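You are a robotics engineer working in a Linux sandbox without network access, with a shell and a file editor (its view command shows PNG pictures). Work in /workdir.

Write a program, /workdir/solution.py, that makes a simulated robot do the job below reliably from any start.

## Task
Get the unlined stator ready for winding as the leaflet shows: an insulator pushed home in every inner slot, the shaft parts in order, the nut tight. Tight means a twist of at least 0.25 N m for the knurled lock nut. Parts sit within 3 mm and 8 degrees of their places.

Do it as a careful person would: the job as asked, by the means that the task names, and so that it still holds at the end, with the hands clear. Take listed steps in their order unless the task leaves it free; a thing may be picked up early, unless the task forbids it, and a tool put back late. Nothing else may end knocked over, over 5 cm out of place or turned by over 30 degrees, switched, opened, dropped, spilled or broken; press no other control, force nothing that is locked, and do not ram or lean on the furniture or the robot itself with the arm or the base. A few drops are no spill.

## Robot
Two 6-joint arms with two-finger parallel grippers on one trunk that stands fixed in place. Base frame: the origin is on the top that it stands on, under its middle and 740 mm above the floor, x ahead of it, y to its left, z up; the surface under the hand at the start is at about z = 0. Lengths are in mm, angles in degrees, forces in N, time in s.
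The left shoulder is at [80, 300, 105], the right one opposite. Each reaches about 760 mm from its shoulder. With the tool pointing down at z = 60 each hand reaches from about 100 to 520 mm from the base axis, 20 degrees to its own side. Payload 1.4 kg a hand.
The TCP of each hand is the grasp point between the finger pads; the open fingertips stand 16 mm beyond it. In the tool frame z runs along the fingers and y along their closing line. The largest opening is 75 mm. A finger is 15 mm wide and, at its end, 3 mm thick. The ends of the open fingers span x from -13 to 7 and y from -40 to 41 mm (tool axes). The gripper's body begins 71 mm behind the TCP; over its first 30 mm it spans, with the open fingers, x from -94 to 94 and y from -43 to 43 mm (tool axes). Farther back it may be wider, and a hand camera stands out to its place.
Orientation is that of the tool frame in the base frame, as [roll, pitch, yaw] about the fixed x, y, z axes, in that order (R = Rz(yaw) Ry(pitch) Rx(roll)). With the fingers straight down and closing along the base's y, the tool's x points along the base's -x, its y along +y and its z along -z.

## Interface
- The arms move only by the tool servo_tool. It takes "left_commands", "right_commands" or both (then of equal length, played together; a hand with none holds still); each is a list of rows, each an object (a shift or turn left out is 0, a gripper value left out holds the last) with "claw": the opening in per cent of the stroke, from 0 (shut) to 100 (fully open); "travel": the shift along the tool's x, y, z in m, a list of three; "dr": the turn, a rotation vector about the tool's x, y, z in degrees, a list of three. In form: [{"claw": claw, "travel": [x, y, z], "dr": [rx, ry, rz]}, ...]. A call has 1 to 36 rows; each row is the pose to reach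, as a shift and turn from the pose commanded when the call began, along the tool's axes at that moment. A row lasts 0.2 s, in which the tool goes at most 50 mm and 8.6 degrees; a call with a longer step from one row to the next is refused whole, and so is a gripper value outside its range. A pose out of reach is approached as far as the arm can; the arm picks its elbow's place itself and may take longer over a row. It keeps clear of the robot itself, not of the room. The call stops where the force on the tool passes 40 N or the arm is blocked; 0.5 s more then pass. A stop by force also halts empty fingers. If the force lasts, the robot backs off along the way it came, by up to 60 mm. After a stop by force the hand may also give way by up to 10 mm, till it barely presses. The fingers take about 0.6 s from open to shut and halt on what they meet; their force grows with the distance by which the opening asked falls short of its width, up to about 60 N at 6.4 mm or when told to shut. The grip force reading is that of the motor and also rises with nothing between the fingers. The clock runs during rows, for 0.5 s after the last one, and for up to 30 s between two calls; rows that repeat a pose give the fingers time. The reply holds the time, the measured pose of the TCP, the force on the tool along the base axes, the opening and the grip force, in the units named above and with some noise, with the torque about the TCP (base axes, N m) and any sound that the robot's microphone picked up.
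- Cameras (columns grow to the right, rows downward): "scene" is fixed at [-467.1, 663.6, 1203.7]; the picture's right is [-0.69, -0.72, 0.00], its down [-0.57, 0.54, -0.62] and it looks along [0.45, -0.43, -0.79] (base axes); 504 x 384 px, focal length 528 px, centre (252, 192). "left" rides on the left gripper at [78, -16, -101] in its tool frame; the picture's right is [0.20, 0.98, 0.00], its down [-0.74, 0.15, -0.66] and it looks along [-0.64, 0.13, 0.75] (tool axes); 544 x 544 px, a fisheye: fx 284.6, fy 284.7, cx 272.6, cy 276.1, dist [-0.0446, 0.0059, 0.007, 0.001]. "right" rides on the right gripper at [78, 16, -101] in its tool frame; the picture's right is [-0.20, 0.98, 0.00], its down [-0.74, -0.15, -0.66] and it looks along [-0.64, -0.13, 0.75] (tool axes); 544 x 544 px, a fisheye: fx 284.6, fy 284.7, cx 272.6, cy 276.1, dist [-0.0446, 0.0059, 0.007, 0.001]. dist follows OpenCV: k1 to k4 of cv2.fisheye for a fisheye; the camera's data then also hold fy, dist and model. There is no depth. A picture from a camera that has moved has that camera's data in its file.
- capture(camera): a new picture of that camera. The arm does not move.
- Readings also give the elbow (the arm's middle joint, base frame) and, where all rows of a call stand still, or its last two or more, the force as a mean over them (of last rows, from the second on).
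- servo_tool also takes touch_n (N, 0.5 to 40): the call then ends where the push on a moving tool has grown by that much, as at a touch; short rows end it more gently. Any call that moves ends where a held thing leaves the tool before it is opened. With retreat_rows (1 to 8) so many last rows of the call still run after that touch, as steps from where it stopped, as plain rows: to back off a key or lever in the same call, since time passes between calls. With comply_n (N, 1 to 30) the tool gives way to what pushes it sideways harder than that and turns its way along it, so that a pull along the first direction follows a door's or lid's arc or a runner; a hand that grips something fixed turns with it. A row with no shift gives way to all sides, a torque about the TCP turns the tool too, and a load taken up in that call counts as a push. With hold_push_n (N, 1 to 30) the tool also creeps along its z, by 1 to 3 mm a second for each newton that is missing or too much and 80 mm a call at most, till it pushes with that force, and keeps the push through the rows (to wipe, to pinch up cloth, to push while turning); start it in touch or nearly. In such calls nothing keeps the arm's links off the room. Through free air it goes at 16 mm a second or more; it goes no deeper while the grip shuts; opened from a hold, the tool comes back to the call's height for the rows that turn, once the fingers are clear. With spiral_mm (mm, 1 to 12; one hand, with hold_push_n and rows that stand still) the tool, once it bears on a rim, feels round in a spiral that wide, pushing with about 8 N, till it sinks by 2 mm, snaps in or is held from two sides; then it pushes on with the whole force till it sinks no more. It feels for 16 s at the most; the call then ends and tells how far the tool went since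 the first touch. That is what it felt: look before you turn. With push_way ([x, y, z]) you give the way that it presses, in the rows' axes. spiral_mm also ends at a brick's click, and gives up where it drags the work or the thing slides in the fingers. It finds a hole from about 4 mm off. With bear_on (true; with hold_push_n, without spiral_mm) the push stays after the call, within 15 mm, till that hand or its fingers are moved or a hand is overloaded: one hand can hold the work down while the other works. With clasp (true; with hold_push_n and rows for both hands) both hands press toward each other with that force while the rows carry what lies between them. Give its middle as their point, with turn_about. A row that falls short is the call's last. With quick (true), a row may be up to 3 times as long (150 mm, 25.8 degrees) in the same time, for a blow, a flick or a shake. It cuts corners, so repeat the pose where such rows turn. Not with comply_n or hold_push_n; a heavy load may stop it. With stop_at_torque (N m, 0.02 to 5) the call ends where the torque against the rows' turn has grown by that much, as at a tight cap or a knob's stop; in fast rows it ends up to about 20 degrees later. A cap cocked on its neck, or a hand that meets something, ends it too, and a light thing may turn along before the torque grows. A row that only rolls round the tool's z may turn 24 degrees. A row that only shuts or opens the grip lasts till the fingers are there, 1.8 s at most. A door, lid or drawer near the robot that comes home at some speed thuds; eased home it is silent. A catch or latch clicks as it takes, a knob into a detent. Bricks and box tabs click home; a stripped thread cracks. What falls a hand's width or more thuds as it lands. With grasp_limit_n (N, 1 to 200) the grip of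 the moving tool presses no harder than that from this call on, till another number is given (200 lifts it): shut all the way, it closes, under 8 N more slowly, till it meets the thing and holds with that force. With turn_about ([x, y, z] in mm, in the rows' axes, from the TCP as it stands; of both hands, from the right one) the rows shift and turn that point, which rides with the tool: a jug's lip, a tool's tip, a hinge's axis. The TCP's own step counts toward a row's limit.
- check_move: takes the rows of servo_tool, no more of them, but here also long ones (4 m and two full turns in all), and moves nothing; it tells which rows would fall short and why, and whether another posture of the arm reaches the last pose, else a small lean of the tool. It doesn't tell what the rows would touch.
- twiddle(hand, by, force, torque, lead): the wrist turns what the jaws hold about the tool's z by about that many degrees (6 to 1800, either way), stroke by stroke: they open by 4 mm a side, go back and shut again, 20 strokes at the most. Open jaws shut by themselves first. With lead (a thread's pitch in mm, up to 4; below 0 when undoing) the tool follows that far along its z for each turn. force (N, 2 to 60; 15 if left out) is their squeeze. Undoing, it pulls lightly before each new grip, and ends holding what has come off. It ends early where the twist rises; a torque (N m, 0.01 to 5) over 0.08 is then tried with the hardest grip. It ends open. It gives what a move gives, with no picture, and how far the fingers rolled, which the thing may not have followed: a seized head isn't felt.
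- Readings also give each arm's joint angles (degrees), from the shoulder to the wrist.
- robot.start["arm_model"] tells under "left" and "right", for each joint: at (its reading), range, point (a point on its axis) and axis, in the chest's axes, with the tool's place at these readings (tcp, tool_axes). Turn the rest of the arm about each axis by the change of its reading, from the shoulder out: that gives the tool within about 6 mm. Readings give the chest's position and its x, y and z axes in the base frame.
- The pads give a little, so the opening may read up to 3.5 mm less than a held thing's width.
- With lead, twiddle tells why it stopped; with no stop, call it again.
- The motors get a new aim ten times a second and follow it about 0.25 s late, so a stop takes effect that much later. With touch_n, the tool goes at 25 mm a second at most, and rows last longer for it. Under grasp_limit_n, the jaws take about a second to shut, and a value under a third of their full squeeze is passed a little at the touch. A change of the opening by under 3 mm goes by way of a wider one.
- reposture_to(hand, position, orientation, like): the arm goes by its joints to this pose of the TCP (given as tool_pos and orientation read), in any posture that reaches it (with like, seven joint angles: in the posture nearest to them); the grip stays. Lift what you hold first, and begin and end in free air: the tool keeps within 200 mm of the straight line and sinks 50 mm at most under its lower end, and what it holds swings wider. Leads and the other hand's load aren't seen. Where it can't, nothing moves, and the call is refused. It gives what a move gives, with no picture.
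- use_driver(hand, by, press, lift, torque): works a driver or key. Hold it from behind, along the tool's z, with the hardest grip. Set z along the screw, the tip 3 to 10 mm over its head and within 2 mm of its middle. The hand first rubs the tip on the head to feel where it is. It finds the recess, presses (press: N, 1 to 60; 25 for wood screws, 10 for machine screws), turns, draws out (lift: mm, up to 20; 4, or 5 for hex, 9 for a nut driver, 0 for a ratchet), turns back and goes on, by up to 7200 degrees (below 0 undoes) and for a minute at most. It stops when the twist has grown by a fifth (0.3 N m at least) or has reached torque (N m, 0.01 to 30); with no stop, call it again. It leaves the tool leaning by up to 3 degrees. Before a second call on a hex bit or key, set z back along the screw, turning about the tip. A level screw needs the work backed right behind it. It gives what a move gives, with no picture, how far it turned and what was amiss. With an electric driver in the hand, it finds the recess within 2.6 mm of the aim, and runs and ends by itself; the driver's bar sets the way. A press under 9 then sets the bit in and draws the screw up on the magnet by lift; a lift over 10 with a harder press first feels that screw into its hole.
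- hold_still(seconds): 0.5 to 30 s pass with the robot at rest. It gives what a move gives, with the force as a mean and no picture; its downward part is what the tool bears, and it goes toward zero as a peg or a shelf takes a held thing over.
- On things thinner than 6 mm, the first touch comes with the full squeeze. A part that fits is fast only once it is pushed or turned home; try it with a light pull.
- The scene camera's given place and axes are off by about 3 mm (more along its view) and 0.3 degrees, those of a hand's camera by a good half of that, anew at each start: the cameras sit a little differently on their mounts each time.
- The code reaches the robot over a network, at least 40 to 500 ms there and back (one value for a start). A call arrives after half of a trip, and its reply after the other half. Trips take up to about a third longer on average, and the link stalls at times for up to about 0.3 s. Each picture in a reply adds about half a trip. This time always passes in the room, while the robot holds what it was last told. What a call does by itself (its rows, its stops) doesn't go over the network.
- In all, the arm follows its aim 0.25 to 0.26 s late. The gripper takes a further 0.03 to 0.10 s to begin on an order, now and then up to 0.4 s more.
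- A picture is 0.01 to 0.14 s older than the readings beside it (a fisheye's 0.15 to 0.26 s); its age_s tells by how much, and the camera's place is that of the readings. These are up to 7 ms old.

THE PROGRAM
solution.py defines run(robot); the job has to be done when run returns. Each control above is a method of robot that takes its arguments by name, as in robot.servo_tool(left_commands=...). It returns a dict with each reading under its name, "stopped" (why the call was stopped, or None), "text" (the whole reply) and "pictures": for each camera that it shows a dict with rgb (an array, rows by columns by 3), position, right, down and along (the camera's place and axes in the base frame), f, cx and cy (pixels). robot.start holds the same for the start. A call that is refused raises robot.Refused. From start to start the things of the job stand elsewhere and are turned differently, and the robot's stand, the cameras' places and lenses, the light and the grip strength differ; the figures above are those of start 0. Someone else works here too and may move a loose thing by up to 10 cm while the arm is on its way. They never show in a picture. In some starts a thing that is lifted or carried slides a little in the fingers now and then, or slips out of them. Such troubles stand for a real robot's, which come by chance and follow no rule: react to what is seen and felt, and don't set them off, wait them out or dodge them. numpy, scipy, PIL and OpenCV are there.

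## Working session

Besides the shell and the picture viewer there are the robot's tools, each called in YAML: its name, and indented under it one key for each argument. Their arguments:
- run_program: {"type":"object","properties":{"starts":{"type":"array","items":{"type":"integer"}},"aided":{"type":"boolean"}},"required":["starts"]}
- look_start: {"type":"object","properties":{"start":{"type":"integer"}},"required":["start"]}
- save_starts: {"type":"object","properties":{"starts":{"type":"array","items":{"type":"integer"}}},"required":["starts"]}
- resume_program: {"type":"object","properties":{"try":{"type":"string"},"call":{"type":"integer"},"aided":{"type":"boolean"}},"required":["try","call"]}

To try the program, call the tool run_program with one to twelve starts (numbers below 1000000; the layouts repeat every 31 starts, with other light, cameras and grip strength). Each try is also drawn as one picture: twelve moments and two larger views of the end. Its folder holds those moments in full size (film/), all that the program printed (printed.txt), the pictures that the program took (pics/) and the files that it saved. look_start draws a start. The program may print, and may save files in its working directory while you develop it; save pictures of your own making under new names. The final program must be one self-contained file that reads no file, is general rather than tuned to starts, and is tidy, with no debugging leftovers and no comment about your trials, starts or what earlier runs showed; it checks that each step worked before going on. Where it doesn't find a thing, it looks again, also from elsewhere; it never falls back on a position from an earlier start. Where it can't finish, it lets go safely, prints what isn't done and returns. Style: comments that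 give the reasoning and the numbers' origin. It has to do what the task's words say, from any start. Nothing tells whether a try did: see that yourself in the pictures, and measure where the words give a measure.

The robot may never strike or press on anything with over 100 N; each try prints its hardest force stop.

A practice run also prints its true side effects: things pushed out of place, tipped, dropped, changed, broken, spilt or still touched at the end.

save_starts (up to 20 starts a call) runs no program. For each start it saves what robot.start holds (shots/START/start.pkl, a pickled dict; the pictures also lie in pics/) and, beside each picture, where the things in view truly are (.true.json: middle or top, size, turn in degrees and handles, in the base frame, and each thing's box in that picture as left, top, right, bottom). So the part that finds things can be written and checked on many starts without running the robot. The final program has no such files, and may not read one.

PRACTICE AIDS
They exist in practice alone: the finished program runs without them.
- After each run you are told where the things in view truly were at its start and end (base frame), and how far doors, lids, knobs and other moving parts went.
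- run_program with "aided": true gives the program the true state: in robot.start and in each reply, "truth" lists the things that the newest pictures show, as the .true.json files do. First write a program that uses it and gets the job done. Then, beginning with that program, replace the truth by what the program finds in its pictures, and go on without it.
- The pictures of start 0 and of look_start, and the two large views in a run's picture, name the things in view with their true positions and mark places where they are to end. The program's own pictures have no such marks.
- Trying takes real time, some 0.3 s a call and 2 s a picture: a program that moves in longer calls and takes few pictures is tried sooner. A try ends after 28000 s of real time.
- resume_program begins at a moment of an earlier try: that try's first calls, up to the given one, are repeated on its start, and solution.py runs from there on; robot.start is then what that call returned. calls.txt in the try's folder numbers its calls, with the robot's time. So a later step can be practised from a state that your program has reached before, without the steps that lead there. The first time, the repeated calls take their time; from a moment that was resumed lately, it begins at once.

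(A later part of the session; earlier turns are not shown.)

```bash
cd /workdir; cat src/e_arm.py src/h_plan.py | head -c 29000
```

```text
# -------------------------------------------------------------------- arms

PINCH = np.array([-3.0, 0.0, 11.0])    # the middle of the pads near their tips, in the tool frame
# Friction holds a moving joint this far behind its command (measured from the readings).
FRICTION_LAG = np.array([0.25, 0.6, 0.5, 0.45, 0.5, 0.4])
# What may be wrong with an arm's readings, with the usual value and the spread of each, as fitted
# to hand-camera pictures: joint offsets, play in the gears, sag per N m of weight, the camera's
# seat (mm, degrees), and the shift and tilt of the whole arm.
OFFSET, PLAY, SAG, SEAT, FOOT = slice(0, 6), slice(6, 12), slice(12, 18), slice(18, 24), slice(24, 29)
USUAL_ERROR = np.r_[[0, 0.25, 0.15, 0, 0, 0], [0.1, 0.04, 0.01, 0.01, 0.06, 0.01],
                    [0, 0.04, 0, 0.34, 0.76, 0], [0, 0, 0, 0, 0, 0], [0, 0, -0.6, -0.1, -0.55]]
ERROR_SPREAD = np.r_[[0.5, 0.4, 0.3, 3.0, 2.2, 2.5], [0.04] * 6, [0.01, 0.03, 0.04, 0.15, 0.15, 0.01],
                     [1.8, 1.6, 1.8, 0.15, 0.15, 0.15], [0.9, 1.1, 1.1, 0.2, 0.25]]
# In this posture the errors turn the tool but hardly shift it, as if the arms were zeroed there.
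HOME = np.array([0.5, 25.1, 74.5, 81.0, 89.3, 0.5])
PARK = np.array([-60.0, -10, 92, 82, 90, 0])               # high up, and swung out to the arm's own side
STIFFNESS = np.radians([80.0, 80, 80, 10, 10, 10])           # N m for each degree off the command
# Joints that hardly turn in a short approach are wound up by this much first, so that
# their friction always acts the same way.
WIND_UP = np.array([1.0, 0.8, 0, 0, 1.5, 2.0])
LINK_WEIGHTS = np.array([14.0, 10.0, 4.5, 4.0, 8.0])        # N, rough: the sag factors absorb the scale


class Mishap(Exception):
    """Something didn't go as planned; the text says what."""


class NoWay(Mishap):
    """A move was given up before it began, for lack of room or reach."""


def weight_torques(side, q):
    """The torque of the arm's own weight on each joint, in N m."""
    tool, points, axes = chain(side, q)
    middles = np.r_[(points[1:4] + points[2:5]) / 2, points[4] + np.outer([20, 80], tool.R[:, 2])]
    levers = np.array([LINK_WEIGHTS[max(j - 1, 0):] @ (middles[max(j - 1, 0):] - points[j]) for j in range(6)])
    return (axes[:, 1] * levers[:, 0] - axes[:, 0] * levers[:, 1]) / 1000


class Stance:
    """An arm's joint readings, with the way that each joint last went."""

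    def __init__(self, side, q, way):
        self.side, self.q, self.way, self.torques = side, q, way.copy(), weight_torques(side, q)

    def angles(self, model):
        errors = model.errors
        return self.q + errors[OFFSET] - errors[PLAY] * self.way + errors[SAG] * self.torques

    def camera(self, model):
        return model.foot * forward(self.side, self.angles(model)) * model.seat


class ArmModel:
    """One guess at an arm's reading errors, with the frames that follow from it."""

    def __init__(self, side, errors):
        self.errors, self.seat = errors, camera_mount(side).nudged(errors[SEAT])
        foot = np.r_[errors[FOOT], 0] - [0, 0, 0, 0, errors[OFFSET][1], 0]
        true_home = forward(side, Stance(side, HOME, np.zeros(6)).angles(self))
        self.foot = Pose(forward(side, HOME).p).nudged(foot) * Pose(-true_home.p)


class Arm:
    """Moves one arm in true coordinates, making up for its reading errors and its friction."""

    def __init__(self, robot, name):
        self.robot, self.name, self.side = robot, name, 1 if name == "left" else -1
        self.model = ArmModel(self.side, USUAL_ERROR)
        self.way = np.zeros(6)
        self.read(robot.start)
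        self.command = self.q.copy()       # as joint readings; the robot never reports it
        self.trim = np.zeros(6)            # what the last careful approach had to add to the command
        self.adrift = False                # whether a stop has left the command uncertain
        self.burden = 0.0                  # the weight of what the hand carries, in N
        self.claw = 75.0                   # the opening asked for
        self.barred = []                   # commands at which, the robot says, it would meet itself

    def read(self, reply):
        value = lambda key: np.array(reply[f"{self.name}_{key}"], float)
        R = Rotation.from_euler("xyz", value("orientation"), degrees=True).as_matrix()
        q = inverse(self.side, Pose(value("tool_pos"), R))
        self.q = np.delete(value("joint angles"), 2) if q is None else q
        self.force, self.torque = value("ft_force"), value("wrist_torque")
        self.opening, self.squeeze, self.reply = float(value("grip_width")), float(value("grip_force")), reply

    @property
    def angles(self):
        return Stance(self.side, self.q, self.way).angles(self.model)

    @property
    def tool(self):
        return self.place(self.angles)

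    def place(self, angles):
        return self.model.foot * forward(self.side, angles)

    def solve(self, pose):
        return inverse(self.side, self.model.foot.inv() * pose)

    def reading_for(self, angles):
        """What the motors read at these true angles, the play aside."""
        return angles - self.model.errors[OFFSET] - self.model.errors[SAG] * weight_torques(self.side, angles)

    def springs(self, angles, point):
        """How far each joint's command must lead it for each N and each N m exerted at this point of the tool."""
        tool, joints, axes = chain(self.side, angles)
        return np.c_[np.cross(axes, (tool.out(point) - joints) / 1000), axes] / STIFFNESS[:, None]

    def room(self, angles):
        return -180.0 if angles is None else joint_room(angles - self.model.errors[OFFSET])

    def look(self):
        picture = self.robot.capture(camera=self.name)["pictures"][self.name]
        u, _, v = np.linalg.svd(np.array([picture[k] for k in ("right", "down", "along")]).T)
        q = inverse(self.side, Pose(picture["position"], u @ v) * camera_mount(self.side).inv())
        self.q = self.q if q is None else q
        return View(picture, self, Stance(self.side, self.q, self.way))

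    def send(self, commands, ask=False, **options):
        """Play these joint commands as rows; with ask, only once the robot has said that they keep clear of it."""
        for first in range(0, len(commands), 36):
            origin, rows = forward(self.side, self.command).inv(), []
            for command in commands[first:first + 36]:
                step = origin * forward(self.side, command)
                rows.append({"travel": (step.p / 1000).tolist(), "dr": to_rotvec(step.R).tolist(),
                             "claw": float(np.clip(self.claw / 0.75, 0, 100))})
            move = {f"{self.name}_commands": rows}
            try:
                clash = ask and re.search(r"row (\d+): the arm would meet", self.robot.check_move(**move)["text"])
                if clash:
                    self.barred.append(commands[first + int(clash[1]) - 1])
                    log('barred', self.name, self.barred[-1], forward(self.side, self.barred[-1]).p)  #DBG
                    raise NoWay(f"the {self.name} arm would come too near the robot itself")
                self.read(self.robot.servo_tool(**move, **options))
            except self.robot.Refused as refusal:
                raise Mishap(f"the {self.name} arm refused a move: {refusal}") from refusal
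            self.command = command
            trouble = self.reply["stopped"] or next((key for key in self.reply if "out of reach" in key), None)
            if trouble:
                # The robot now takes about the pose that it has reached as its command.
                self.command, self.adrift = self.q.copy(), True
                raise Mishap(f"the {self.name} arm stopped: {trouble}")

    def follow(self, path, rest=0, **options):
        """Go through these true joint angles, a row each, and rest for some rows at the last."""
        if any(self.room(angles) < -3 for angles in path):
            raise NoWay(f"the {self.name} arm can't reach that far")
        commands, turned, way = [], self.angles, self.way
        for angles in path:
            moved = abs(angles - turned) > 0.15
            way = np.where(moved, np.sign(angles - turned), way)
            turned = np.where(moved, angles, turned)
            command = self.reading_for(angles) + (FRICTION_LAG + self.model.errors[PLAY]) * way + self.trim \
                + self.springs(angles, PINCH)[:, 2] * self.burden
            commands.append(np.clip(command, JOINT_LOW + 0.3, JOINT_HIGH - 0.3))
        self.send(self.within_row_limits(commands) + commands[-1:] * rest, **options)
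        self.way = way

    def within_row_limits(self, commands):
        rows = [self.command]
        for command in commands:
            last = rows[-1]
            shift, turn = forward(self.side, last).apart(forward(self.side, command))
            count = max(1, math.ceil(shift / 44), math.ceil(turn / 8))
            rows += [last + (command - last) * (i + 1) / count for i in range(count)]
        return rows[1:]

    def line(self, start, goal, step):
        """Joint angles along a straight line of the tool, in steps of that many mm."""
        shift, turn = start.apart(goal)
        count = max(1, math.ceil(shift / step), math.ceil(turn / 7))
        return [self.solve(start.toward(goal, (i + 1) / count)) for i in range(count)]

    def between(self, a, b, shift, turn):
        """Joint angles from a, which is left out, to b, in steps that shift and turn the tool about so far."""
        poses = [forward(self.side, a + (b - a) * t) for t in np.linspace(0, 1, 5)]
        count = max(1, math.ceil(4 * max(max(np.divide(p.apart(q), (shift, turn))) for p, q in zip(poses, poses[1:]))))
        return [a + (b - a) * (i + 1) / count for i in range(count)]

    def travel(self, corners, rest=0):
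        """Go by the joints through these corners, or as near them as the joints' ranges allow."""
        offset = self.model.errors[OFFSET]
        corners = [np.clip(corner, JOINT_LOW + offset + 1, JOINT_HIGH + offset - 1) for corner in corners]
        legs = zip([self.angles] + corners, corners)
        self.follow([angles for a, b in legs for angles in self.between(a, b, 40, 7.5)], rest, ask=True)

    def shift(self, by, step=6.0):
        self.follow(self.line(self.tool, self.tool.moved(by), step))

    def settle(self, goal, back, within):
        """Bring the tool to this pose from a little way back. Friction scatters each approach by a
        millimetre or so; after a larger miss it is made again, with part of the miss made up for."""
        start, aim, trim = goal.moved(back), self.solve(goal), self.trim
        if min(self.room(aim), self.room(self.solve(start))) < 0:
            raise NoWay(f"the {self.name} arm can't reach that far")
        wound = self.solve(start)
        wound += WIND_UP * np.where(wound < aim - 0.1, -1, 1) * (abs(wound - aim) < 1.0)
        for attempt in range(5):
            self.follow(self.line(self.tool, start, 15)[:-1] + [wound] * 2 + self.line(start, goal, 4), 2, ask=not attempt)
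            miss, off = aim - self.angles, self.tool.p - goal.p
            log('settle', norm(off), miss, self.trim)  #DBG
            if self.adrift:
                self.command, self.adrift = self.command - miss, False
            else:
                self.trim = np.clip(self.trim + miss * (0.6 if norm(off) > within else 0.2), -1, 1)
            if norm(off) < within:
                return
            within += 0.15
        if norm(off) > 4:
            self.trim = trim
            raise Mishap(f"something is in the {self.name} hand's way")

    def press(self, tools, loads, point, rest=1, **options):
        """Go through these tool poses, with the springs of the joints stretched so far that the tool
        bears on what it meets with these loads: a force (N) at this point of it, then a torque (N m)."""
        path = [self.solve(tool) for tool in tools]
        if any(angles is None for angles in path):
            raise NoWay(f"the {self.name} arm can't reach that far")
        self.follow([angles + self.springs(angles, point)[:, :len(load)] @ load for angles, load in zip(path, loads)],
                    rest, **options)

    def grip(self, opening, **options):
        """Work the jaws, with the command set where the arm is, as it creeps toward any other."""
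        self.claw = opening
        self.send([self.q + self.trim + self.springs(self.q, PINCH)[:, 2] * self.burden], **options)
        # A row that shifts the command doesn't wait for the jaws. The lightest grip used reads 11 N.
        for _ in range(3):
            if abs(self.opening - opening) > 1.5 and self.squeeze < 8:
                self.send([self.command])


# ---------------------------------------------------------------- planning

FINGERTIP = block((-5.5, 6), (0,), (16,))
# What the robot keeps a hand away from on its own arm, as fitted to check_move's answers: the foot
# and the shoulder's drum, which turn with the first joint, and the upper arm.
HOUSING = np.concatenate([polar(49.0, np.arange(-90, 91, 12.0)) - z * UP for z in (45, 57, 69)]
                         + [polar(r, np.arange(-90, 121, 15.0))[:, [0, 2, 1]] + [20, y, 0]
                            for r, y in ((43, -21), (43, -7), (43, 7), (43, 21), (28, -21), (28, 21))])
UPPER_ARM = np.r_[block((25,), (-30, -15, 0, 15, 30), range(8, 270, 12)), block((10, -5), (-30, 30), range(8, 270, 12))]
PARKED_ARM = np.r_[column(62, -100, 45, 10), column(90, 45, 300, 12)]
LEVERS = np.radians([290.0, 290, 290, 166, 166, 100])     # mm that the hand goes for a degree of each joint
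TILT, SLIDE = 11.0, 6.0                         # how a part is tilted and set off as it feels for its hole
INSERT_DEPTH = 9.0                              # deeper, the fingertips would be among the other cuffs
HOVER = 35.0                                    # from here the camera sees a held part over the shaft's top
PUSH_OPENING = 8.0                              # so far apart, the fingertips can't slide into a cuff
ASLANT = 3.0                                    # the cost of a grasp in which the part may turn
NUT_GRIP_LEVEL = 155.5                          # fingertips here hold the nut over all of its way down


def turned(pose, yaw):
    return pose * Pose([0, 0, 0], rot_z(yaw))


def clearance(arm, angles, opening, cloud, load=None):
    """The least gap in mm between the hand, with its load, and these points, its own arm or the bench.

    The fingertips themselves may come down to the bench.
    """
    tool, body = arm.place(angles), hand(arm.side, round(opening))
    q = angles - arm.model.errors[OFFSET]
    as_read, joints, _ = chain(arm.side, q)
    gap = min([(abs(q - barred) * LEVERS).max() - 15 for barred in arm.barred], default=99.0)

    def near(points):
        return points[(abs(points - [5, 0, -75]) < [135, 95, 155]).all(1)]

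    if norm((tool.p - shoulder(arm.side))[:2]) < 280:
        # The robot goes by its readings, and its margin leaves about 6 mm for their errors.
        own = Pose(shoulder(arm.side), rot_z(-arm.side * q[0])).out(np.r_[HOUSING, UPPER_ARM @ rot_y(q[1]).T + [20, 0, 0]])
        gap = min(gap, body.gap(near(as_read.into(own))), body.gap(near(tool.into(own))) + 6)
    if norm((tool.p - shoulder(-arm.side))[:2]) < 350:
        cloud = np.r_[cloud, PARKED_ARM + shoulder(-arm.side)]
    # The forearm, about 64 mm wide, has to pass the mast and the other arm.
    reach = max((joints[3:5] - joints[0])[:, :2], key=norm)
    for post, radius in ((-joints[0, :2], 24), ((shoulder(-arm.side) - joints[0])[:2], 90)):
        gap = min(gap, norm(post - np.clip(post @ reach / (reach @ reach), 0, 1) * reach) - radius - 32)
    points = near(tool.into(cloud))
    bench = tool.out(body.corners[body.corners[:, 2] < 10])[:, 2].min()
    return min(gap, body.gap(points), bench, 99.0 if load is None else load.gap(points))


def raised(arm, tool, height):
    """Joint angles that put the tool this much higher, pitched outward as far as the reach asks."""
    out = heading(tool.p - shoulder(arm.side))
    for pitch in [0] + list(range(3, 60, 3)):
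        for pulled_in in (0, 1.5 * pitch):
            R = rot_z(out) @ rot_y(-pitch) @ rot_z(-out) @ tool.R
            angles = arm.solve(Pose(tool.p + height * UP - polar(pulled_in, out), R))
            if arm.room(angles) > 1:
                return angles
    return None


def overlook(arm, tool, opening, cloud):
    """Joint angles over a grasp from which the camera looks down on the part, as steeply as there is room."""
    lean = math.degrees(math.asin(-tool.R[2, 0]))
    for back in np.arange(lean - 10, 0, -8):
        angles = raised(arm, tool * Pose(PINCH, rot_y(back)) * Pose(-PINCH), 45)
        if angles is not None and clearance(arm, angles, opening, cloud) > 12:
            return angles
    return raised(arm, tool, 45)


def route(arm, goal, cloud, load=None):
    """Corners of a way to these joint angles that keeps well clear of all, or None.

    The hand goes up from where it is, across, and down; the lowest such way with room is taken.
    """
    start, opening = arm.angles, max(arm.opening, arm.claw)
    lowest = FINGERTIP if load is None else load.corners

    def gap(angles):
        return min(clearance(arm, angles, opening, cloud, load), arm.place(angles).out(lowest)[:, 2].min())

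    def shortfall(corners, need):
        return max([need - gap(q) for a, b in zip(corners, corners[1:]) for q in arm.between(a, b, 14, 5)] + [0])

    def climb(angles, level, need):
        """The way up to that level and what it lacks in room; it slants only if straight up is tight."""
        tool, ways = arm.place(angles), []
        count = math.ceil((level - tool.p[2]) / 50)
        for slant in [0 * UP, *polar(28.0, heading(tool.p - shoulder(arm.side)) + np.array([0, 90, 270, 180]))]:
            steps = [raised(arm, tool.moved((i + 0.5) * slant), (level - tool.p[2]) * (i + 1) / count) for i in range(count)]
            steps = [angles] + [step for step in steps if step is not None]
            ways.append((shortfall(steps, need), steps))
            if ways[-1][0] <= 0:
                break
        return min(ways, key=lambda way: way[0])

    best = 9.0, None
    ends = [min(12.0, gap(angles) - 1) for angles in (start, goal)]
    for level in (0, 110, 150, 205, 245):
        (lack_up, up), (lack_down, down) = climb(start, level, ends[0]), climb(goal, level, ends[1])
        tight, down = max(lack_up, lack_down), down[::-1]
        middle = (up[-1] + down[0]) / 2
        for across in ([], [np.r_[middle[0], PARK[1:4], middle[4:]]]):
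            # The arm trails its command and cuts corners by up to 15 mm.
            short = max(2 * tight, shortfall([up[-1]] + across + [down[0]], 20.0 if level else max(12.0, min(ends))) / 2)
            if short < best[0]:
                best = short, up[1:] + across + down
            if short <= 0:
                return best[1]
    return best[1]


class Grasp:
    """A way to hold a part: the tool's pose in the part's frame, with what the jaws then span."""

    def __init__(self, shape, rest, yaw, lean, point, cost, fits=False, tip_height=None):
        """For the part resting with these axes, pinch this point of it with the hand turned by yaw and
        leaning to its camera's side. Only a grasp that fits leaves the part free to go to its place."""
        R, point = rot_z(yaw) @ rot_y(-lean) @ DOWN, rest @ point
        if tip_height is not None:
            point[2] = (shape.corners @ rest[2]).min() + tip_height - ((FINGERTIP - PINCH) @ R[2]).min()
        across = shape.corners @ rest.T @ R[:, 1]
        point += R[:, 1] * ((across.max() + across.min()) / 2 - point @ R[:, 1])
        self.tool = Pose([0, 0, 0], rest.T) * Pose(point - R @ PINCH, R)
        self.width, self.cost, self.fits = np.ptp(across), cost, fits
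        self.opening = min(75.0, self.width + 14)


@functools.cache
def grasps(shape):
    level, found = np.eye(3), []
    if shape is INSULATOR:
        # Best by the wide end of the cuff, with the camera toward the shaft. On the near side of the stator
        # the wrist can't turn so far. There the broad backs of the fingers clear the shaft at a lean of 34
        # degrees, and their thick roots, with the cuff held by its two ends, at a lean of -24 degrees.
        for yaw, twist, lean in itertools.product((0, 180), (0, 13, -13), (5, 10, 0, 18, 34, -12, -24, -33)):
            found.append(Grasp(shape, level, yaw + twist, lean, [0, 0, 27.5], 0.02 * (abs(lean - 8) + abs(twist)), True))
        for yaw, twist, lean in itertools.product((90, 270), (0, 20, -20), (0, 18, 34, -12, -24, -33)):
            found.append(Grasp(shape, level, yaw + twist, lean, [-4.4, 0, 27], 0.4 + 0.02 * (abs(lean) + abs(twist)), lean < 0))
        # Gripped aslant, it may turn in the jaws, so that is only for getting it out of a tight spot.
        for yaw, lean in itertools.product((45, 135, 225, 315), (0, -12, -24, -33)):
            found.append(Grasp(shape, level, yaw, lean, [-4.4, 0, 27], ASLANT))
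    else:
        # The guard is held high, so that the fingertips stay above the cuffs until it is centred.
        tip_height = 5.5 if shape is GUARD else max(2.0, shape.height - 13)
        for lean in (12, 16, 20, 28, 8, 4, 0, 36, -12, -24, -33):
            found.append(Grasp(shape, level, 0, lean, [0, 0, 0], 0.02 * abs(lean - 12), True, tip_height))
    for rest in shape.rests[1:4]:
        cuff = heading(rest[:, 2]) + 180
        # Leaning by 42.5 degrees the camera just clears the bench, and so do the fingers' backs
        # once the part has been turned upright.
        for turn, end in ((0, max(shape.height - 6, shape.middle[2])), (180, 6.0))[:1 + (shape is INSULATOR)]:
            found.append(Grasp(shape, rest, cuff + turn, 42.5, [shape.middle[0], 0, end], 0.5, tip_height=1.2))
        for turn, lean in itertools.product((0, 180, 90, 270), (0, 25, -20, 38)):
            found.append(Grasp(shape, rest, cuff + turn, lean, shape.middle, 0.5 + 0.02 * abs(lean) + turn % 180 / 180, tip_height=1.5))
    return found


def twins(shape, pose):
    """The poses in which a part looks the same as in this one."""
    if shape is INSULATOR:
        return [pose]
    ends = [Pose([0, 0, 0])] + [Pose(shape.height * UP, rot_x(180))] * int(pose.R[2, 2] < 0.9)
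    return [pose * end * Pose([0, 0, 0], rot_z(k * SLOT_STEP)) for end in ends for k in range(SLOTS)]


def tilted(shape, mouth, tilt, slide, depth):
    """A part at the mouth of its slot or at the shaft's top, with its toe down and this deep, and drawn
    back by slide from what the toe is to meet. The toe is an insulator's narrow end, or a bore's edge."""
    toe, back = (-14.8, 1) if shape is INSULATOR else (-SHAFT_RADIUS, -0.5)
    R = rot_y(-tilt)
    return mouth * Pose([toe + back * slide, 0, -depth] - R @ [toe, 0, 0], R)


class Step:
    """Take a thing with this arm and grasp to a slot (its number), the shaft (None) or a pose on the bench."""

    def __init__(self, thing, arm, grasp, target):
        self.thing, self.arm, self.grasp, self.target = thing, arm, grasp, target
        self.tool, self.tries = grasp.tool, 0          # the tool in the part's frame, as last seen

    @property
    def hold(self):
        return self.arm, self.grasp

    @property
    def load(self):
        """A box round the held part, in the tool frame."""
        corners = self.thing.shape.corners
        return Solids([self.tool.into(block(*zip(corners.min(0), corners.max(0))))])


class Planner:
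    """Chooses arm, grasp and slot. A hold is a pair of arm and grasp; costs are small where all has room."""

    def __init__(self, scene, arms):
        self.scene, self.arms = scene, arms
        self.tables, self.failed = {}, collections.Counter()
        self.daring = 0.0                  # mm taken off the gap asked for round a part in a tight spot

    def ease(self, arm, tools, opening, cloud, room=4.0, gap=2.5):
        """The cost of going through these tool poses, or None if the arm can't."""
        postures = []
        for tool in tools:
            postures.append(arm.solve(tool))
            if arm.room(postures[-1]) < room:
                return None
        gaps = []
        for angles in postures:
            gaps.append(clearance(arm, angles, opening, cloud))
            if gaps[-1] < gap:
                return None
        # With the elbow under 55 degrees the arm is nearly straight, and comes to rest less exactly.
        room = min(map(arm.room, postures))
        return 0.2 * max(0.0, 10 - min(gaps)) + 0.03 * max(0.0, 15 - room) + 0.2 * max(0.0, 7 - room) \
            + 0.04 * max(0.0, 55 - postures[0][2])

    def way_out(self, shape, pose, floor):
        """The first part of the lift: straight up, but aslant from under the stator's rim."""
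        off = pose.out(shape.middle) - self.scene.stator.p
        under = floor == 0 and norm(off[:2]) < CORE_RADIUS + shape.radius + 14
        return 24 * UP + polar(16.0 * under, heading(off))

    def on_bench(self, hold, shape, pose, floor, cloud, room=3.0, gap=2.5):
        """The cheapest way for a hold to take up or put down a resting part, as (cost, tool), or None."""
        (arm, grasp), options = hold, []
        for twin in twins(shape, pose):
            tool = twin * grasp.tool
            # The jaws have to close level, on a hand that leans by 45 degrees at most.
            if abs(tool.R[2, 1]) < 0.09 and tool.R[2, 2] < -0.7 and tool.out(FINGERTIP)[:, 2].min() > floor - 1:
                cost = self.ease(arm, [tool, tool.moved(self.way_out(shape, pose, floor))], grasp.opening, cloud, room, gap)
                if cost is not None:
                    options.append((cost + grasp.cost, tool))
        return min(options, key=lambda option: option[0], default=None)

    def in_slot(self, arm, tool_in_part, k, room=2.0, gap=3.0):
        slot = self.scene.slot(k)
        parts = [tilted(INSULATOR, slot, *way) for way in ((TILT, 0, 3), (0, 0, INSERT_DEPTH + 2), (TILT, SLIDE, -12), (0, 0, -HOVER))]
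        parts += [slot * Pose([0, 0, 0], rot_z(turn)) for turn in (-7, 7)]
        return self.ease(arm, [part * tool_in_part for part in parts], 22, self.scene.fixtures(), room, gap)

    def push_hold(self, k, last_arm):
        """The arm, and the tool's pose in the slot's frame, with the fingertips on the wide end of a seated cuff.

        The hand stays nearly upright, as a tip that leans would wedge in the bore.
        """
        slot, cloud, options = self.scene.slot(k), self.scene.fixtures(), []
        for yaw, lean in itertools.product(range(0, 360, 15), (0, 6, 12, -6, -12)):
            R = rot_z(yaw) @ rot_y(-lean) @ DOWN
            tips = FINGERTIP @ R.T
            home = Pose([-1 - tips[:, 0].mean(), -tips[:, 1].mean(), INSULATOR.height - BODY_LENGTH - tips[:, 2].min()], R)
            options += [(0.06 * abs(lean) + 0.01 * (slot * home).apart(arm.tool)[1] + 3 * (arm is not last_arm), arm, home)
                        for arm in self.arms]
        best = math.inf, None, None
        for cost, arm, home in sorted(options, key=lambda option: option[0]):
            if cost < best[0]:
                ease = self.ease(arm, [(slot * home).moved(h * UP) for h in (-2, 25, HOVER)], PUSH_OPENING, cloud, 3.0, 3.0)
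                if ease is not None and cost + ease < best[0]:
                    best = cost + ease, arm, home
        return best[1:]

    def on_shaft(self, arm, tool_in_part, shape, turns):
        """The cost of threading a part on the shaft, for each of these turns that works."""
        seat, cloud, costs = self.scene.seat(shape), self.scene.fixtures(), {}
        for turn in turns:
            part = seat * Pose([0, 0, 0], rot_z(turn))
            tools = [part.moved((z - seat.p[2]) * UP) * tool_in_part for z in (SHAFT_TOP + 20, SHAFT_TOP - 8, seat.p[2])]
            cost = self.ease(arm, tools, 2 * shape.radius + 4, cloud, 2.0, 2.0)
            if cost is not None:
                costs[turn] = cost
        return costs

    def stroke(self, arm, tool_in_part, level):
        """The longest run of turns about the shaft, clockwise and 6 degrees apart, that a hand on the nut
        can go through with the nut's foot at that level. A nearly straight elbow (14 degrees) is too slack."""
        cloud, runs = self.scene.fixtures(), [[]]
        behind = heading(shoulder(arm.side) - self.scene.stator.p) - heading(self.scene.stator.R[:, 0])
        for turn in behind - np.arange(0, 360, 6.0):
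            tool = turned(self.scene.stator, turn).moved(level * UP) * tool_in_part
            if self.ease(arm, [tool], 48, cloud, 4.0) is not None and arm.solve(tool)[2] > 42:
                runs[-1].append(turn)
            else:
                runs.append([])
        return max(runs, key=len)

    def nut_hold(self, last_arm):
        """The arm, the grasp and the turns that give the longest strokes on the nut."""
        options = []
        for arm,
```

```bash
cd /workdir; sed -n '/def nut_hold/,$p' src/h_plan.py; cat src/g_scene.py
```

```text
    def nut_hold(self, last_arm):
        """The arm, the grasp and the turns that give the longest strokes on the nut."""
        options = []
        for arm, lean in itertools.product(self.arms, (8, 14, 20, 28, 36)):
            tool = Grasp(NUT, np.eye(3), 0, lean, [0, 0, 0], 0, tip_height=0.0).tool
            turns = self.stroke(arm, tool, NUT_GRIP_LEVEL)
            options.append((len(turns) - 0.15 * lean + 2 * (arm is last_arm), arm, tool, turns))
        return max(options, key=lambda option: option[0])[1:]

    def goals(self, shape, places=None):
        """For each hold that can bring such a part to a place, by default a free one, the cost for each place."""
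        key = shape, self.scene.stator
        if key not in self.tables:
            table = {}
            for arm, grasp in itertools.product(self.arms, grasps(shape)):
                if grasp.fits and shape is INSULATOR:
                    costs = {k: self.in_slot(arm, grasp.tool, k) for k in range(SLOTS)}
                    table[arm, grasp] = {k: cost for k, cost in costs.items() if cost is not None}
                elif grasp.fits:
                    costs = self.on_shaft(arm, grasp.tool, shape, np.arange(SLOTS) * SLOT_STEP)
                    # The nut needs room for its strokes, too.
                    table[arm, grasp] = {None: min(costs.values()) + (8 if shape is NUT else 1) / len(costs)} if costs else {}
            self.tables[key] = table
        places = places or {None, *range(SLOTS)} - self.scene.lined
        table = {hold: {k: cost + self.failed[hold, k] for k, cost in costs.items() if k in places}
                 for hold, costs in self.tables[key].items()}
        return {hold: costs for hold, costs in table.items() if costs}

    def pickups(self, thing, holds):
        cloud = self.scene.obstacles(thing)
        ways = {hold: self.on_bench(hold, thing.shape, thing.pose, thing.floor, cloud, 3.0, 2.5 - self.daring) for hold in holds}
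        return {hold: way[0] + 1.5 * self.failed[thing, hold] for hold, way in ways.items()
                if way is not None and self.failed[thing, hold] < 3}

    def direct(self, things, last_arm):
        """The best step that brings one of these things straight to its place, or None.

        Things and places are matched as a whole, so that few are left for which a regrasp is needed.
        """
        goals = self.goals(things[0].shape)
        places = list({k for costs in goals.values() for k in costs})
        none = 20.0
        costs, holds = np.full((len(things), len(places)), none), {}
        for i, thing in enumerate(things):
            for hold, cost in self.pickups(thing, goals).items():
                for j, k in enumerate(places):
                    if cost + goals[hold].get(k, none) < costs[i, j]:
                        costs[i, j], holds[i, j] = cost + goals[hold][k], hold
        pairs = [pair for pair in zip(*linear_sum_assignment(costs)) if pair in holds]
        if not pairs:
            return None
        i, j = min(pairs, key=lambda pair: costs[pair] + 1.5 * (holds[pair][0] is not last_arm) + 2 * things[pair[0]].failures)
        return Step(things[i], *holds[i, j], places[j])

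    def stages(self, thing):
        """Poses on free spots of the bench in which the thing can wait for another grasp."""
        shape, upness = thing.shape, thing.pose.R[2, 2]
        rests = [np.eye(3)] + ([] if upness > 0.9 else [thing.pose.R] if upness > -0.9 else shape.rests[1:3])
        return [shape.resting(rot_z(yaw) @ R, spot, 0.0) for spot in self.scene.free_spots(thing) for R in rests
                for yaw in range(0, 360 if shape is INSULATOR or R[2, 2] < 0.9 else 1, 30)]

    def relay(self, thing, holding=None):
        """The first step of the shortest chain of regrasps that ends with the thing in its place, or None.

        The rest of the chain is kept with the thing, so that the next plan can only be shorter.
        """
        goals, stages, cloud = self.goals(thing.shape), self.stages(thing) + thing.chain, self.scene.obstacles(thing)
        holds = list(itertools.product(self.arms, grasps(thing.shape)))

        @functools.cache
        def cost_at(hold, stage):
            way = self.on_bench(hold, thing.shape, stage, 0.0, cloud, 6.0, 3.5)
            return math.inf if way is None else way[0]

        def cheapest(options):
            return min(options, key=lambda option: option[0], default=(math.inf, None))

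        def possible(options):
            return {key: option for key, option in options.items() if option[0] < math.inf}

        firsts = {holding: 0.0} if holding else self.pickups(thing, holds)
        in_hand = {hold: (cost, []) for hold, cost in firsts.items()}
        for _ in range(3):
            put_down = possible({stage: cheapest((cost + cost_at(hold, stage), chain + [(hold, stage)])
                                                 for hold, (cost, chain) in in_hand.items()) for stage in stages})
            cost, chain = cheapest((cost + cost_at(hold, stage) + min(goals[hold].values()), chain)
                                   for stage, (cost, chain) in put_down.items() for hold in goals)
            if cost < math.inf:
                thing.chain = [stage for _, stage in chain[1:]]
                return Step(thing, *chain[0][0], chain[0][1])
            in_hand = possible({hold: cheapest((cost + cost_at(hold, stage), chain) for stage, (cost, chain) in put_down.items())
                                for hold in holds})
        return None

    def next_step(self, shape, last_arm):
        """The next step for a part of this kind; the gaps asked for are cut only if there is no other."""
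        things = sorted((t for t in self.scene.things if t.shape is shape), key=lambda t: (t.failures, not t.upright))
        for self.daring in (0.0, 2.5, 5.0) if things else ():
            step = self.direct(things, last_arm)
            for thing in things:
                step = step or self.relay(thing)
            if step is not None:
                return step
        return None

# ------------------------------------------------------------------- scene

RACK_LENGTH, RACK_WIDTH, RACK_TOP, PEG_TOP = 248.0, 42.0, 12.0, 31.0
PEGS = block(np.arange(-3, 4) * 34.0, (0,), (RACK_TOP,))
LIKELY, SURE = 0.47, 0.65              # matches of an outline: chance gives up to 0.45, a true part mostly 0.7
MAP_STEP = 4.0
MAP = np.stack(np.meshgrid(np.arange(-20, 640, MAP_STEP), np.arange(-640, 880, MAP_STEP), [0.0], indexing="ij"), -1)[:, :, 0]
STATOR_BODY = Solids([np.r_[polar(r, np.arange(0, 360, 22.5)) + low * UP, polar(r, np.arange(0, 360, 22.5)) + high * UP]
                      for r, low, high in ((CORE_RADIUS + 2, CORE_BOTTOM, CORE_TOP), (SHAFT_RADIUS, CORE_TOP, SHAFT_TOP))])


def cell(points):
    """The indices of the map's cells under these points."""
    index = np.clip(np.round((points - MAP[0, 0])[..., :2] / MAP_STEP), 0, np.array(MAP.shape[:2]) - 1).astype(int)
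    return index[..., 0], index[..., 1]


def patches(mask, least):
    """The connected pieces of a mask on the map, without all that is under least cells wide."""
    mask = cv2.morphologyEx(mask.astype(np.uint8), cv2.MORPH_CLOSE, np.ones((3, 3)))
    count, labels = cv2.connectedComponents(cv2.morphologyEx(mask, cv2.MORPH_OPEN, np.ones((least | 1,) * 2)))
    return [labels == k for k in range(1, count)]


def column(radius, low, high, step=5.0):
    """Points on the wall and the top of an upright cylinder."""
    def rim(r):
        return polar(r, np.linspace(0, 360, int(6.3 * r / step) + 2)[1:])

    return np.concatenate([rim(radius) + z * UP for z in np.linspace(low, high, int((high - low) / step) + 2)]
                          + [rim(r) + high * UP for r in np.arange(radius - step, 0, -step)])


@functools.cache
def skin(shape):
    """Points on a part's surface, in its own frame."""
    if shape is INSULATOR:
        return np.concatenate([teardrop(7.4 if z >= BODY_LENGTH else 6.0)[::2] + z * UP for z in (0, 7, 14, 22, 27, 32)])
    return column(shape.radius, 0, shape.height)


def arm_foot(side):
    """Points on an arm's foot, with the bar across it that the robot keeps a hand away from (by check_move)."""
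    bar = [(x + inset * (x > 0), y * (118 - 1.3 * inset), z) for inset, z in ((0, 14), (0, 28), (12, 43), (24, 58))
           for x, y in [(14, y) for y in np.linspace(-1, 1, 21)] + list(itertools.product((-26, -12, 0), (1, -1)))]
    return np.r_[column(42, 0, 60, 9), bar] + shoulder(side) * [1, 1, 0]


# The camera mast between the arms, and their feet.
ROBOT_POINTS = np.concatenate([column(52, 0, 70, 9), column(36, 70, 110, 9), column(24, 110, 330, 9), arm_foot(1), arm_foot(-1)])
STATOR_POINTS = np.concatenate([column(CORE_RADIUS, CORE_BOTTOM, CORE_TOP, 6), EYELETS + 2 * UP,
                                column(SHAFT_RADIUS, CORE_TOP, SHAFT_TOP, 4), column(72, 0, 16, 8)])
RACK_POINTS = block(np.linspace(-RACK_LENGTH, RACK_LENGTH, 50) / 2, np.linspace(-RACK_WIDTH, RACK_WIDTH, 9) / 2, (RACK_TOP,))
PEG_POINTS = (PEGS[:, None] + block((-3, 0, 3), (-6, 0, 6), (10, PEG_TOP - RACK_TOP))).reshape(-1, 3)


class Thing:
    """A loose part, as it was last seen."""

    def __init__(self, shape, pose, floor):
        self.shape, self.pose, self.floor = shape, pose, floor
        self.failures = 0
        self.doubted = False               # whether a close look has missed it where others saw it
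        self.chain = []                    # where it is planned to be put down on its way

    @property
    def middle(self):
        return self.pose.out(self.shape.middle)

    @property
    def upright(self):
        return self.pose.R[2, 2] > 0.9


class Scene:
    """What is known of the bench and the things on it."""

    def __init__(self, stator):
        self.stator, self.things = stator, []
        self.lined = set()                 # the slots that have their insulator
        self.proud = set()                 # those of them in which it isn't home yet
        self.stack = []                    # the parts that are on the shaft
        self.clear = self.behind = np.zeros(MAP.shape[:2], bool)       # bare bench; behind a board's front
        self.racks, self.boards = [], np.zeros((0, 3))
        self.mirages = []                  # places that looked like a part, and held none

    def slot(self, k):
        """The pose of an insulator whose foot is just at the mouth of slot k."""
        return self.stator * Pose([0, 0, 0], rot_z((k + 0.5) * SLOT_STEP)) * Pose([SLOT_CIRCLE, 0, CORE_TOP])

    def seat(self, shape):
        """The pose of a shaft part in its place."""
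        return self.stator.moved((CORE_TOP + sum(s.height for s in SHAFT_PARTS[:SHAFT_PARTS.index(shape)])) * UP)

    def fixtures(self):
        """Points on all that stays where it is."""
        return np.concatenate([ROBOT_POINTS, self.boards, self.stator.out(STATOR_POINTS)]
                              + [rack.out(RACK_POINTS) for rack in self.racks]
                              + [self.seat(shape).out(skin(shape)) for shape in self.stack])

    def obstacles(self, without=None):
        """Points on all that a hand has to keep clear of, but for this thing and its peg."""
        pegs = np.concatenate([rack.out(PEG_POINTS) for rack in self.racks] + [np.zeros((0, 3))])
        if without is not None:
            pegs = pegs[np.linalg.norm((pegs - without.middle)[:, :2], axis=1) > 15]
        cuff = skin(INSULATOR)[skin(INSULATOR)[:, 2] > 30] - BODY_LENGTH * UP
        return np.concatenate([self.fixtures(), pegs] + [self.slot(k).out(cuff) for k in self.lined]
                              + [t.pose.out(skin(t.shape)) for t in self.things if t is not without])

    def free_spots(self, without):
        """Bare places on the bench, well apart, where a part can be put down in between."""
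        bare = self.clear.copy()
        for thing in [without] + self.things:
            near = np.linalg.norm(MAP[..., :2] - thing.middle[:2], axis=-1) < thing.shape.radius + 16
            bare[near] = thing is without and thing.floor == 0
        bare[cell(self.obstacles(without))] = False
        # Farther to the sides lie thin leads, which the map doesn't show.
        bare &= abs(MAP[..., 1] - self.stator.p[1]) < 440
        room = MAP_STEP * cv2.distanceTransform(np.pad(bare, 1).astype(np.uint8), cv2.DIST_L2, 5)[1:-1, 1:-1]
        left, right = (np.linalg.norm((MAP - shoulder(side))[..., :2], axis=-1) for side in (1, -1))
        # An arm has most freedom about 290 mm from its shoulder, and a short carry is better.
        # The mast and the arms' feet leave a hand little room.
        worth = np.minimum(room, 90) - 0.04 * np.linalg.norm(MAP - self.stator.p, axis=-1) \
            - np.maximum(0, 165 - np.minimum(np.linalg.norm(MAP, axis=-1), np.minimum(left, right)))
        spots = []
        for reach, count in ((np.maximum(left, right), 3), (left, 4), (right, 4)):
            score = np.where((room > without.shape.radius + 18) & (abs(reach - 290) < 160), worth - 0.25 * abs(reach - 290), -np.inf)
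            for _ in range(count):
                for spot in spots:
                    score[np.linalg.norm(MAP - spot, axis=-1) < 60] = -np.inf
                if np.isfinite(score.max()):
                    spots.append(MAP[np.unravel_index(score.argmax(), score.shape)])
        return spots

    def shun(self, point):
        """Put nothing down near this point from now on."""
        self.clear = self.clear & (np.linalg.norm((MAP - point)[..., :2], axis=-1) > 20)

    def in_sight(self, view, points):
        """Which points a view shows, steeply enough to be of use, with neither hand nor stator in between."""
        points = np.asarray(points, float)
        ray = view.pose.p - points
        hidden = STATOR_BODY.hide(self.stator.into(view.pose.p), self.stator.into(points.reshape(-1, 3)), 1.0)
        return view.shows(points, 4.0) & (np.linalg.norm(ray, axis=-1) < 1.9 * ray[..., 2]) & ~hidden.reshape(ray.shape[:-1])

    def overhead(self, view, level):
        """The view's log colours on the map's cells at that level, and which cells it shows."""
        cells = MAP + level * UP
        coarse = self.in_sight(view, cells[1::3, 1::3]).astype(np.float32)
        shown = cv2.resize(coarse, cells.shape[1::-1], interpolation=cv2.INTER_LINEAR) > 0.8
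        return np.log(view.sample(cv2.GaussianBlur(view.rgb, (0, 0), 1.2), cells) + np.float32(12)), shown

    def map_bench(self, views):
        """Tell bare bench, racks and standing boards apart by the median colour of all views."""
        x, y = MAP[..., 0], MAP[..., 1] - self.stator.p[1]
        mostly_bench = (abs(x - 250) < 160) & (abs(y) < 420) & (np.hypot(x - self.stator.p[0], y) > 110)
        layers = []
        for view in views:
            colour, shown = self.overhead(view, 8.0)
            if (shown & mostly_bench).sum() > 500:
                layers.append(np.where(shown[..., None], colour - np.median(colour[shown & mostly_bench], 0), np.inf))
        layers = np.sort(layers, 0)
        count = np.isfinite(layers[..., :1]).sum(0)
        seen = count[..., 0] > 0
        red, green, blue = np.moveaxis(np.where(count > 0, np.take_along_axis(layers, count[None] // 2 % len(layers), 0)[0], 0), -1, 0)
        greenness, warmth = cv2.blur(green - (red + blue) / 2, (2, 2)), red - blue
        self.clear = seen & (abs(greenness) < 0.045) & (abs(warmth) < 0.2) & (abs(green) < 0.45)

        # Insulators may hide a piece of a rack, so its full length is slid along what shows of it.
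        self.racks, wood = [], np.clip(warmth, 0, 0.2) * (abs(greenness + 0.1) < 0.085)
        along = block(np.arange(-RACK_LENGTH / 2, RACK_LENGTH / 2 + 1, 2), (-14, 0, 14), (0,))
        for patch in sorted(patches((wood > 0.15) & (green > -0.4), 6), key=lambda patch: -patch.sum()):
            middle, sides, turn = cv2.minAreaRect(MAP[patch][:, :2].astype(np.float32))
            if max(sides) > 80 and min(sides) < 70 and abs(middle[1] - self.stator.p[1]) < 560:
                piece = Pose([*middle, 0], rot_z(turn + 90 * (sides[1] > sides[0])))
                rack = max((piece * Pose([shift, 0, 0]) for shift in range(-90, 91, 2)),
                           key=lambda rack: wood[cell(rack.out(along))].sum())
                if wood[cell(rack.out(along))].mean() > 0.13 and all(norm(rack.p - r.p) > 100 for r in self.racks):
                    self.racks.append(rack)

        # The leaflet leans back by 25 degrees from its front edge and is 200 mm tall; take it as steeper.
        standing = sum(patches(seen & (greenness < -0.04) & (x > 350), 14), np.zeros(x.shape, np.uint8))
        self.behind = np.cumsum(standing, 0) > 0
        wider = cv2.dilate(standing, np.ones((1, 7)))
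        fronts = [MAP[wider[:, j].argmax(), j] for j in np.nonzero(wider.any(0))[0][::2]]
        self.boards = (np.reshape(fronts, (-1, 1, 3)) + np.outer(np.arange(0, 216, 8.0), [0.33, 0, 1])).reshape(-1, 3)

    # ---- finding the loose parts

    def missing(self, shape):
        placed = len(self.lined) if shape is INSULATOR else int(shape in self.stack)
        return (SLOTS if shape is INSULATOR else 1) - placed - sum(t.shape is shape for t in self.things)

    def floors_near(self, shape, point):
        """The levels on which a part seen near this point may rest."""
        floors = {0.0}
        if any((abs(rack.into(point)[:2]) < [RACK_LENGTH / 2 + 10, RACK_WIDTH / 2 + 10]).all() for rack in self.racks):
            floors.add(RACK_TOP)
        if shape is INSULATOR:
            floors |= {t.floor + t.shape.height for t in self.things
                       if t.shape.radius > 20 and norm((t.middle - point)[:2]) < t.shape.radius + 12}
        return floors

    def taken(self, shape, point):
        """Whether a part can't be here, as something known is."""
        for thing in self.things:
            reach = 14.0 if thing.shape is INSULATOR else thing.shape.radius + 4
            rides = shape is INSULATOR and thing.shape.radius > 20 and point[2] > thing.shape.height + 5
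            if norm((thing.middle - point)[:2]) < reach and not rides:
                return True
        return norm((point - self.stator.p)[:2]) < 72 or any(kind is shape and norm((place - point)[:2]) < 12 for kind, place in self.mirages)

    def spots(self, shape, layers):
        """Points where, in most of the views, something stands out as this part would; strongest first."""
        size, found = (7.0 if shape is INSULATOR else 0.6 * shape.radius) / MAP_STEP, []
        for level, pictures in layers.items():
            total, count = 0.0, 0.0
            for colour, shown in pictures:
                weight = shown.astype(np.float32)
                tint = colour @ np.float32(shape.tint) * weight
                near, wide = (cv2.GaussianBlur(tint, (0, 0), s) / (cv2.GaussianBlur(weight, (0, 0), s) + 1e-3)
                              for s in (0.8 * size, 2.5 * size))
                total, count = total + np.clip((near - wide) / shape.contrast, -0.3, 0.8) * weight, count + weight
            lift = total / (count + 0.3)
            peaks = (lift > 0.12) & (lift >= cv2.dilate(lift, np.ones((int(size) * 2 + 3,) * 2)))
            found += zip(lift[peaks], MAP[peaks] + level * UP)
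        spots = []
        for _, point in sorted(found, key=lambda f: -f[0]):
            reach = [norm((point - shoulder(side))[:2]) for side in (1, -1)]
            if not self.behind[cell(point)] and 50 < min(reach) < 600 and norm(point[:2]) > 55 and abs(point[1] - self.stator.p[1]) < 620 \
                    and all(norm((point - other)[:2]) > 12 for other in spots):
                spots.append(point)
        return spots

    def best_views(self, views, point, count):
        """The views that show the surroundings of this point largest and most steeply."""
        around = point + block((-12, 12), (-12, 12), (0,))
        views = [view for view in views if self.in_sight(view, around).all()]
        return sorted(views, key=lambda view: norm(view.pose.p - point) ** 2 / (view.pose.p - point)[2])[:count]

    def weigh(self, shape, pose, floor, views):
        """How well the best of these views bear out a part in this pose, and the part as they have it."""
        fits = sorted((best_match(view, shape, [pose], 2.5) for view in views), key=lambda f: -f[0])[:4]
        return np.mean([f[0] for f in fits]), Thing(shape, Pose(np.mean([f[1].p for f in fits], 0), fits[0][1].R), floor)

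    def identify(self, shape, point, views):
        """The part that best explains what the views show near this point, and how well."""
        views, found = self.best_views(views, point, 6), [(0.0, None)]
        for floor, view in itertools.product(self.floors_near(shape, point), views[:2]):
            match, pose = best_match(view, shape, rest_poses(view, shape, view.pixels(point), floor, shape.rests), 14)
            if match > 0.35:
                found.append(self.weigh(shape, pose, floor, views))
        return max(found, key=lambda f: f[0])

    def on_pegs(self, views):
        """In a row on a rack the insulators run together in a picture, so each peg is tried by itself."""
        found = []
        for rack in self.racks:
            for peg in rack.out(PEGS):
                near = self.best_views(views, peg + 16 * UP, 6)
                poses = [INSULATOR.resting(rack.R @ rot_z(turn), peg, RACK_TOP) for turn in (90, -90)]
                if near and not self.taken(INSULATOR, peg):
                    found += [self.weigh(INSULATOR, best_match(view, INSULATOR, [pose], 6)[1], RACK_TOP, near)
                              for view in near[:2] for pose in poses]
        return found

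    def search(self, views):
        """Look in these views for the parts that are not accounted for."""
        layers = {level: [self.overhead(view, level) for view in views] for level in (10.0, 26.0)}
        for shape in SHAFT_PARTS + [INSULATOR]:
            wanted = self.missing(shape)
            if wanted <= 0:
                continue
            found = self.on_pegs(views) if shape is INSULATOR else []
            self.admit(found, SURE)
            for point in self.spots(shape, layers)[:3 * wanted + 10]:
                if self.missing(shape) > 0 and not self.taken(shape, point):
                    found.append(self.identify(shape, point, views))
                    self.admit(found[-1:], SURE)
            self.admit(found, LIKELY)
            self.debug = getattr(self, 'debug', {}); self.debug[shape.name] = found  #DBG

    def confirm(self, thing, view):
        """Refine a thing's pose from a close view. Gives whether it is still there."""
        shape = thing.shape
        turns = [0] if shape is not INSULATOR and thing.upright else [0, -15, 15, -30, 30, 180, 165, 195]
        match, pose = best_match(view, shape, [shape.resting(rot_z(turn) @ thing.pose.R, thing.middle, thing.floor)
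                                               for turn in turns], 6)
        log('match', match)  #DBG
        if match < LIKELY:
            return False
        if shape is PLATE and thing.upright:
            pose = pose * Pose([0, 0, 0], rot_z(notch_turn(view, pose)[0]))
        thing.pose = pose
        return True

    def take_stock(self, views):
        """Learn from views that are locked on the stator what is in its slots and on its shaft."""
        if not self.stack:
            cuffs = [rise_over(views, CUFF, self.slot(k).moved(-BODY_LENGTH * UP), np.arange(-1, 16, 0.5)) for k in range(SLOTS)]
            log('cuffs', np.array(cuffs).T * [[10], [1]])  #DBG
            # A cuff matches by over 0.4 and an empty slot by under 0.3; a height is good to 1.5 mm.
            self.lined = {k for k, (match, _) in enumerate(cuffs) if match > (0.29 if k in self.lined else 0.38)}
            self.proud = {k for k in self.lined if cuffs[k][1] > 2.2}
        for shape in SHAFT_PARTS[len(self.stack):][:len(self.lined) == SLOTS]:
            # The nut may be anywhere on its 9.5 mm of thread.
            highest = 11.0 if shape is NUT else 2.0
            match, rise = rise_over(views, shape, self.seat(shape), np.arange(-3, highest + 1.1, 0.5))
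            log('on the shaft?', shape.name, match, rise)  #DBG
            if self.missing(shape) and match > LIKELY and -2 < rise < highest:
                self.stack.append(shape)

    def update(self, views):
        """Forget the things that these views show to be gone, and look for all that is missing."""
        for thing in list(self.things):
            near = self.best_views(views, thing.middle, 4)
            if len(near) >= 2 and self.weigh(thing.shape, thing.pose, thing.floor, near)[0] < 0.3:
                self.things.remove(thing)
        if views:
            self.search(views)

    def admit(self, found, least):
        for match, thing in sorted(found, key=lambda f: -f[0]):
            if match > least and self.missing(thing.shape) > 0 and not self.taken(thing.shape, thing.middle):
                thing.match = match  #DBG
                self.things.append(thing)
```

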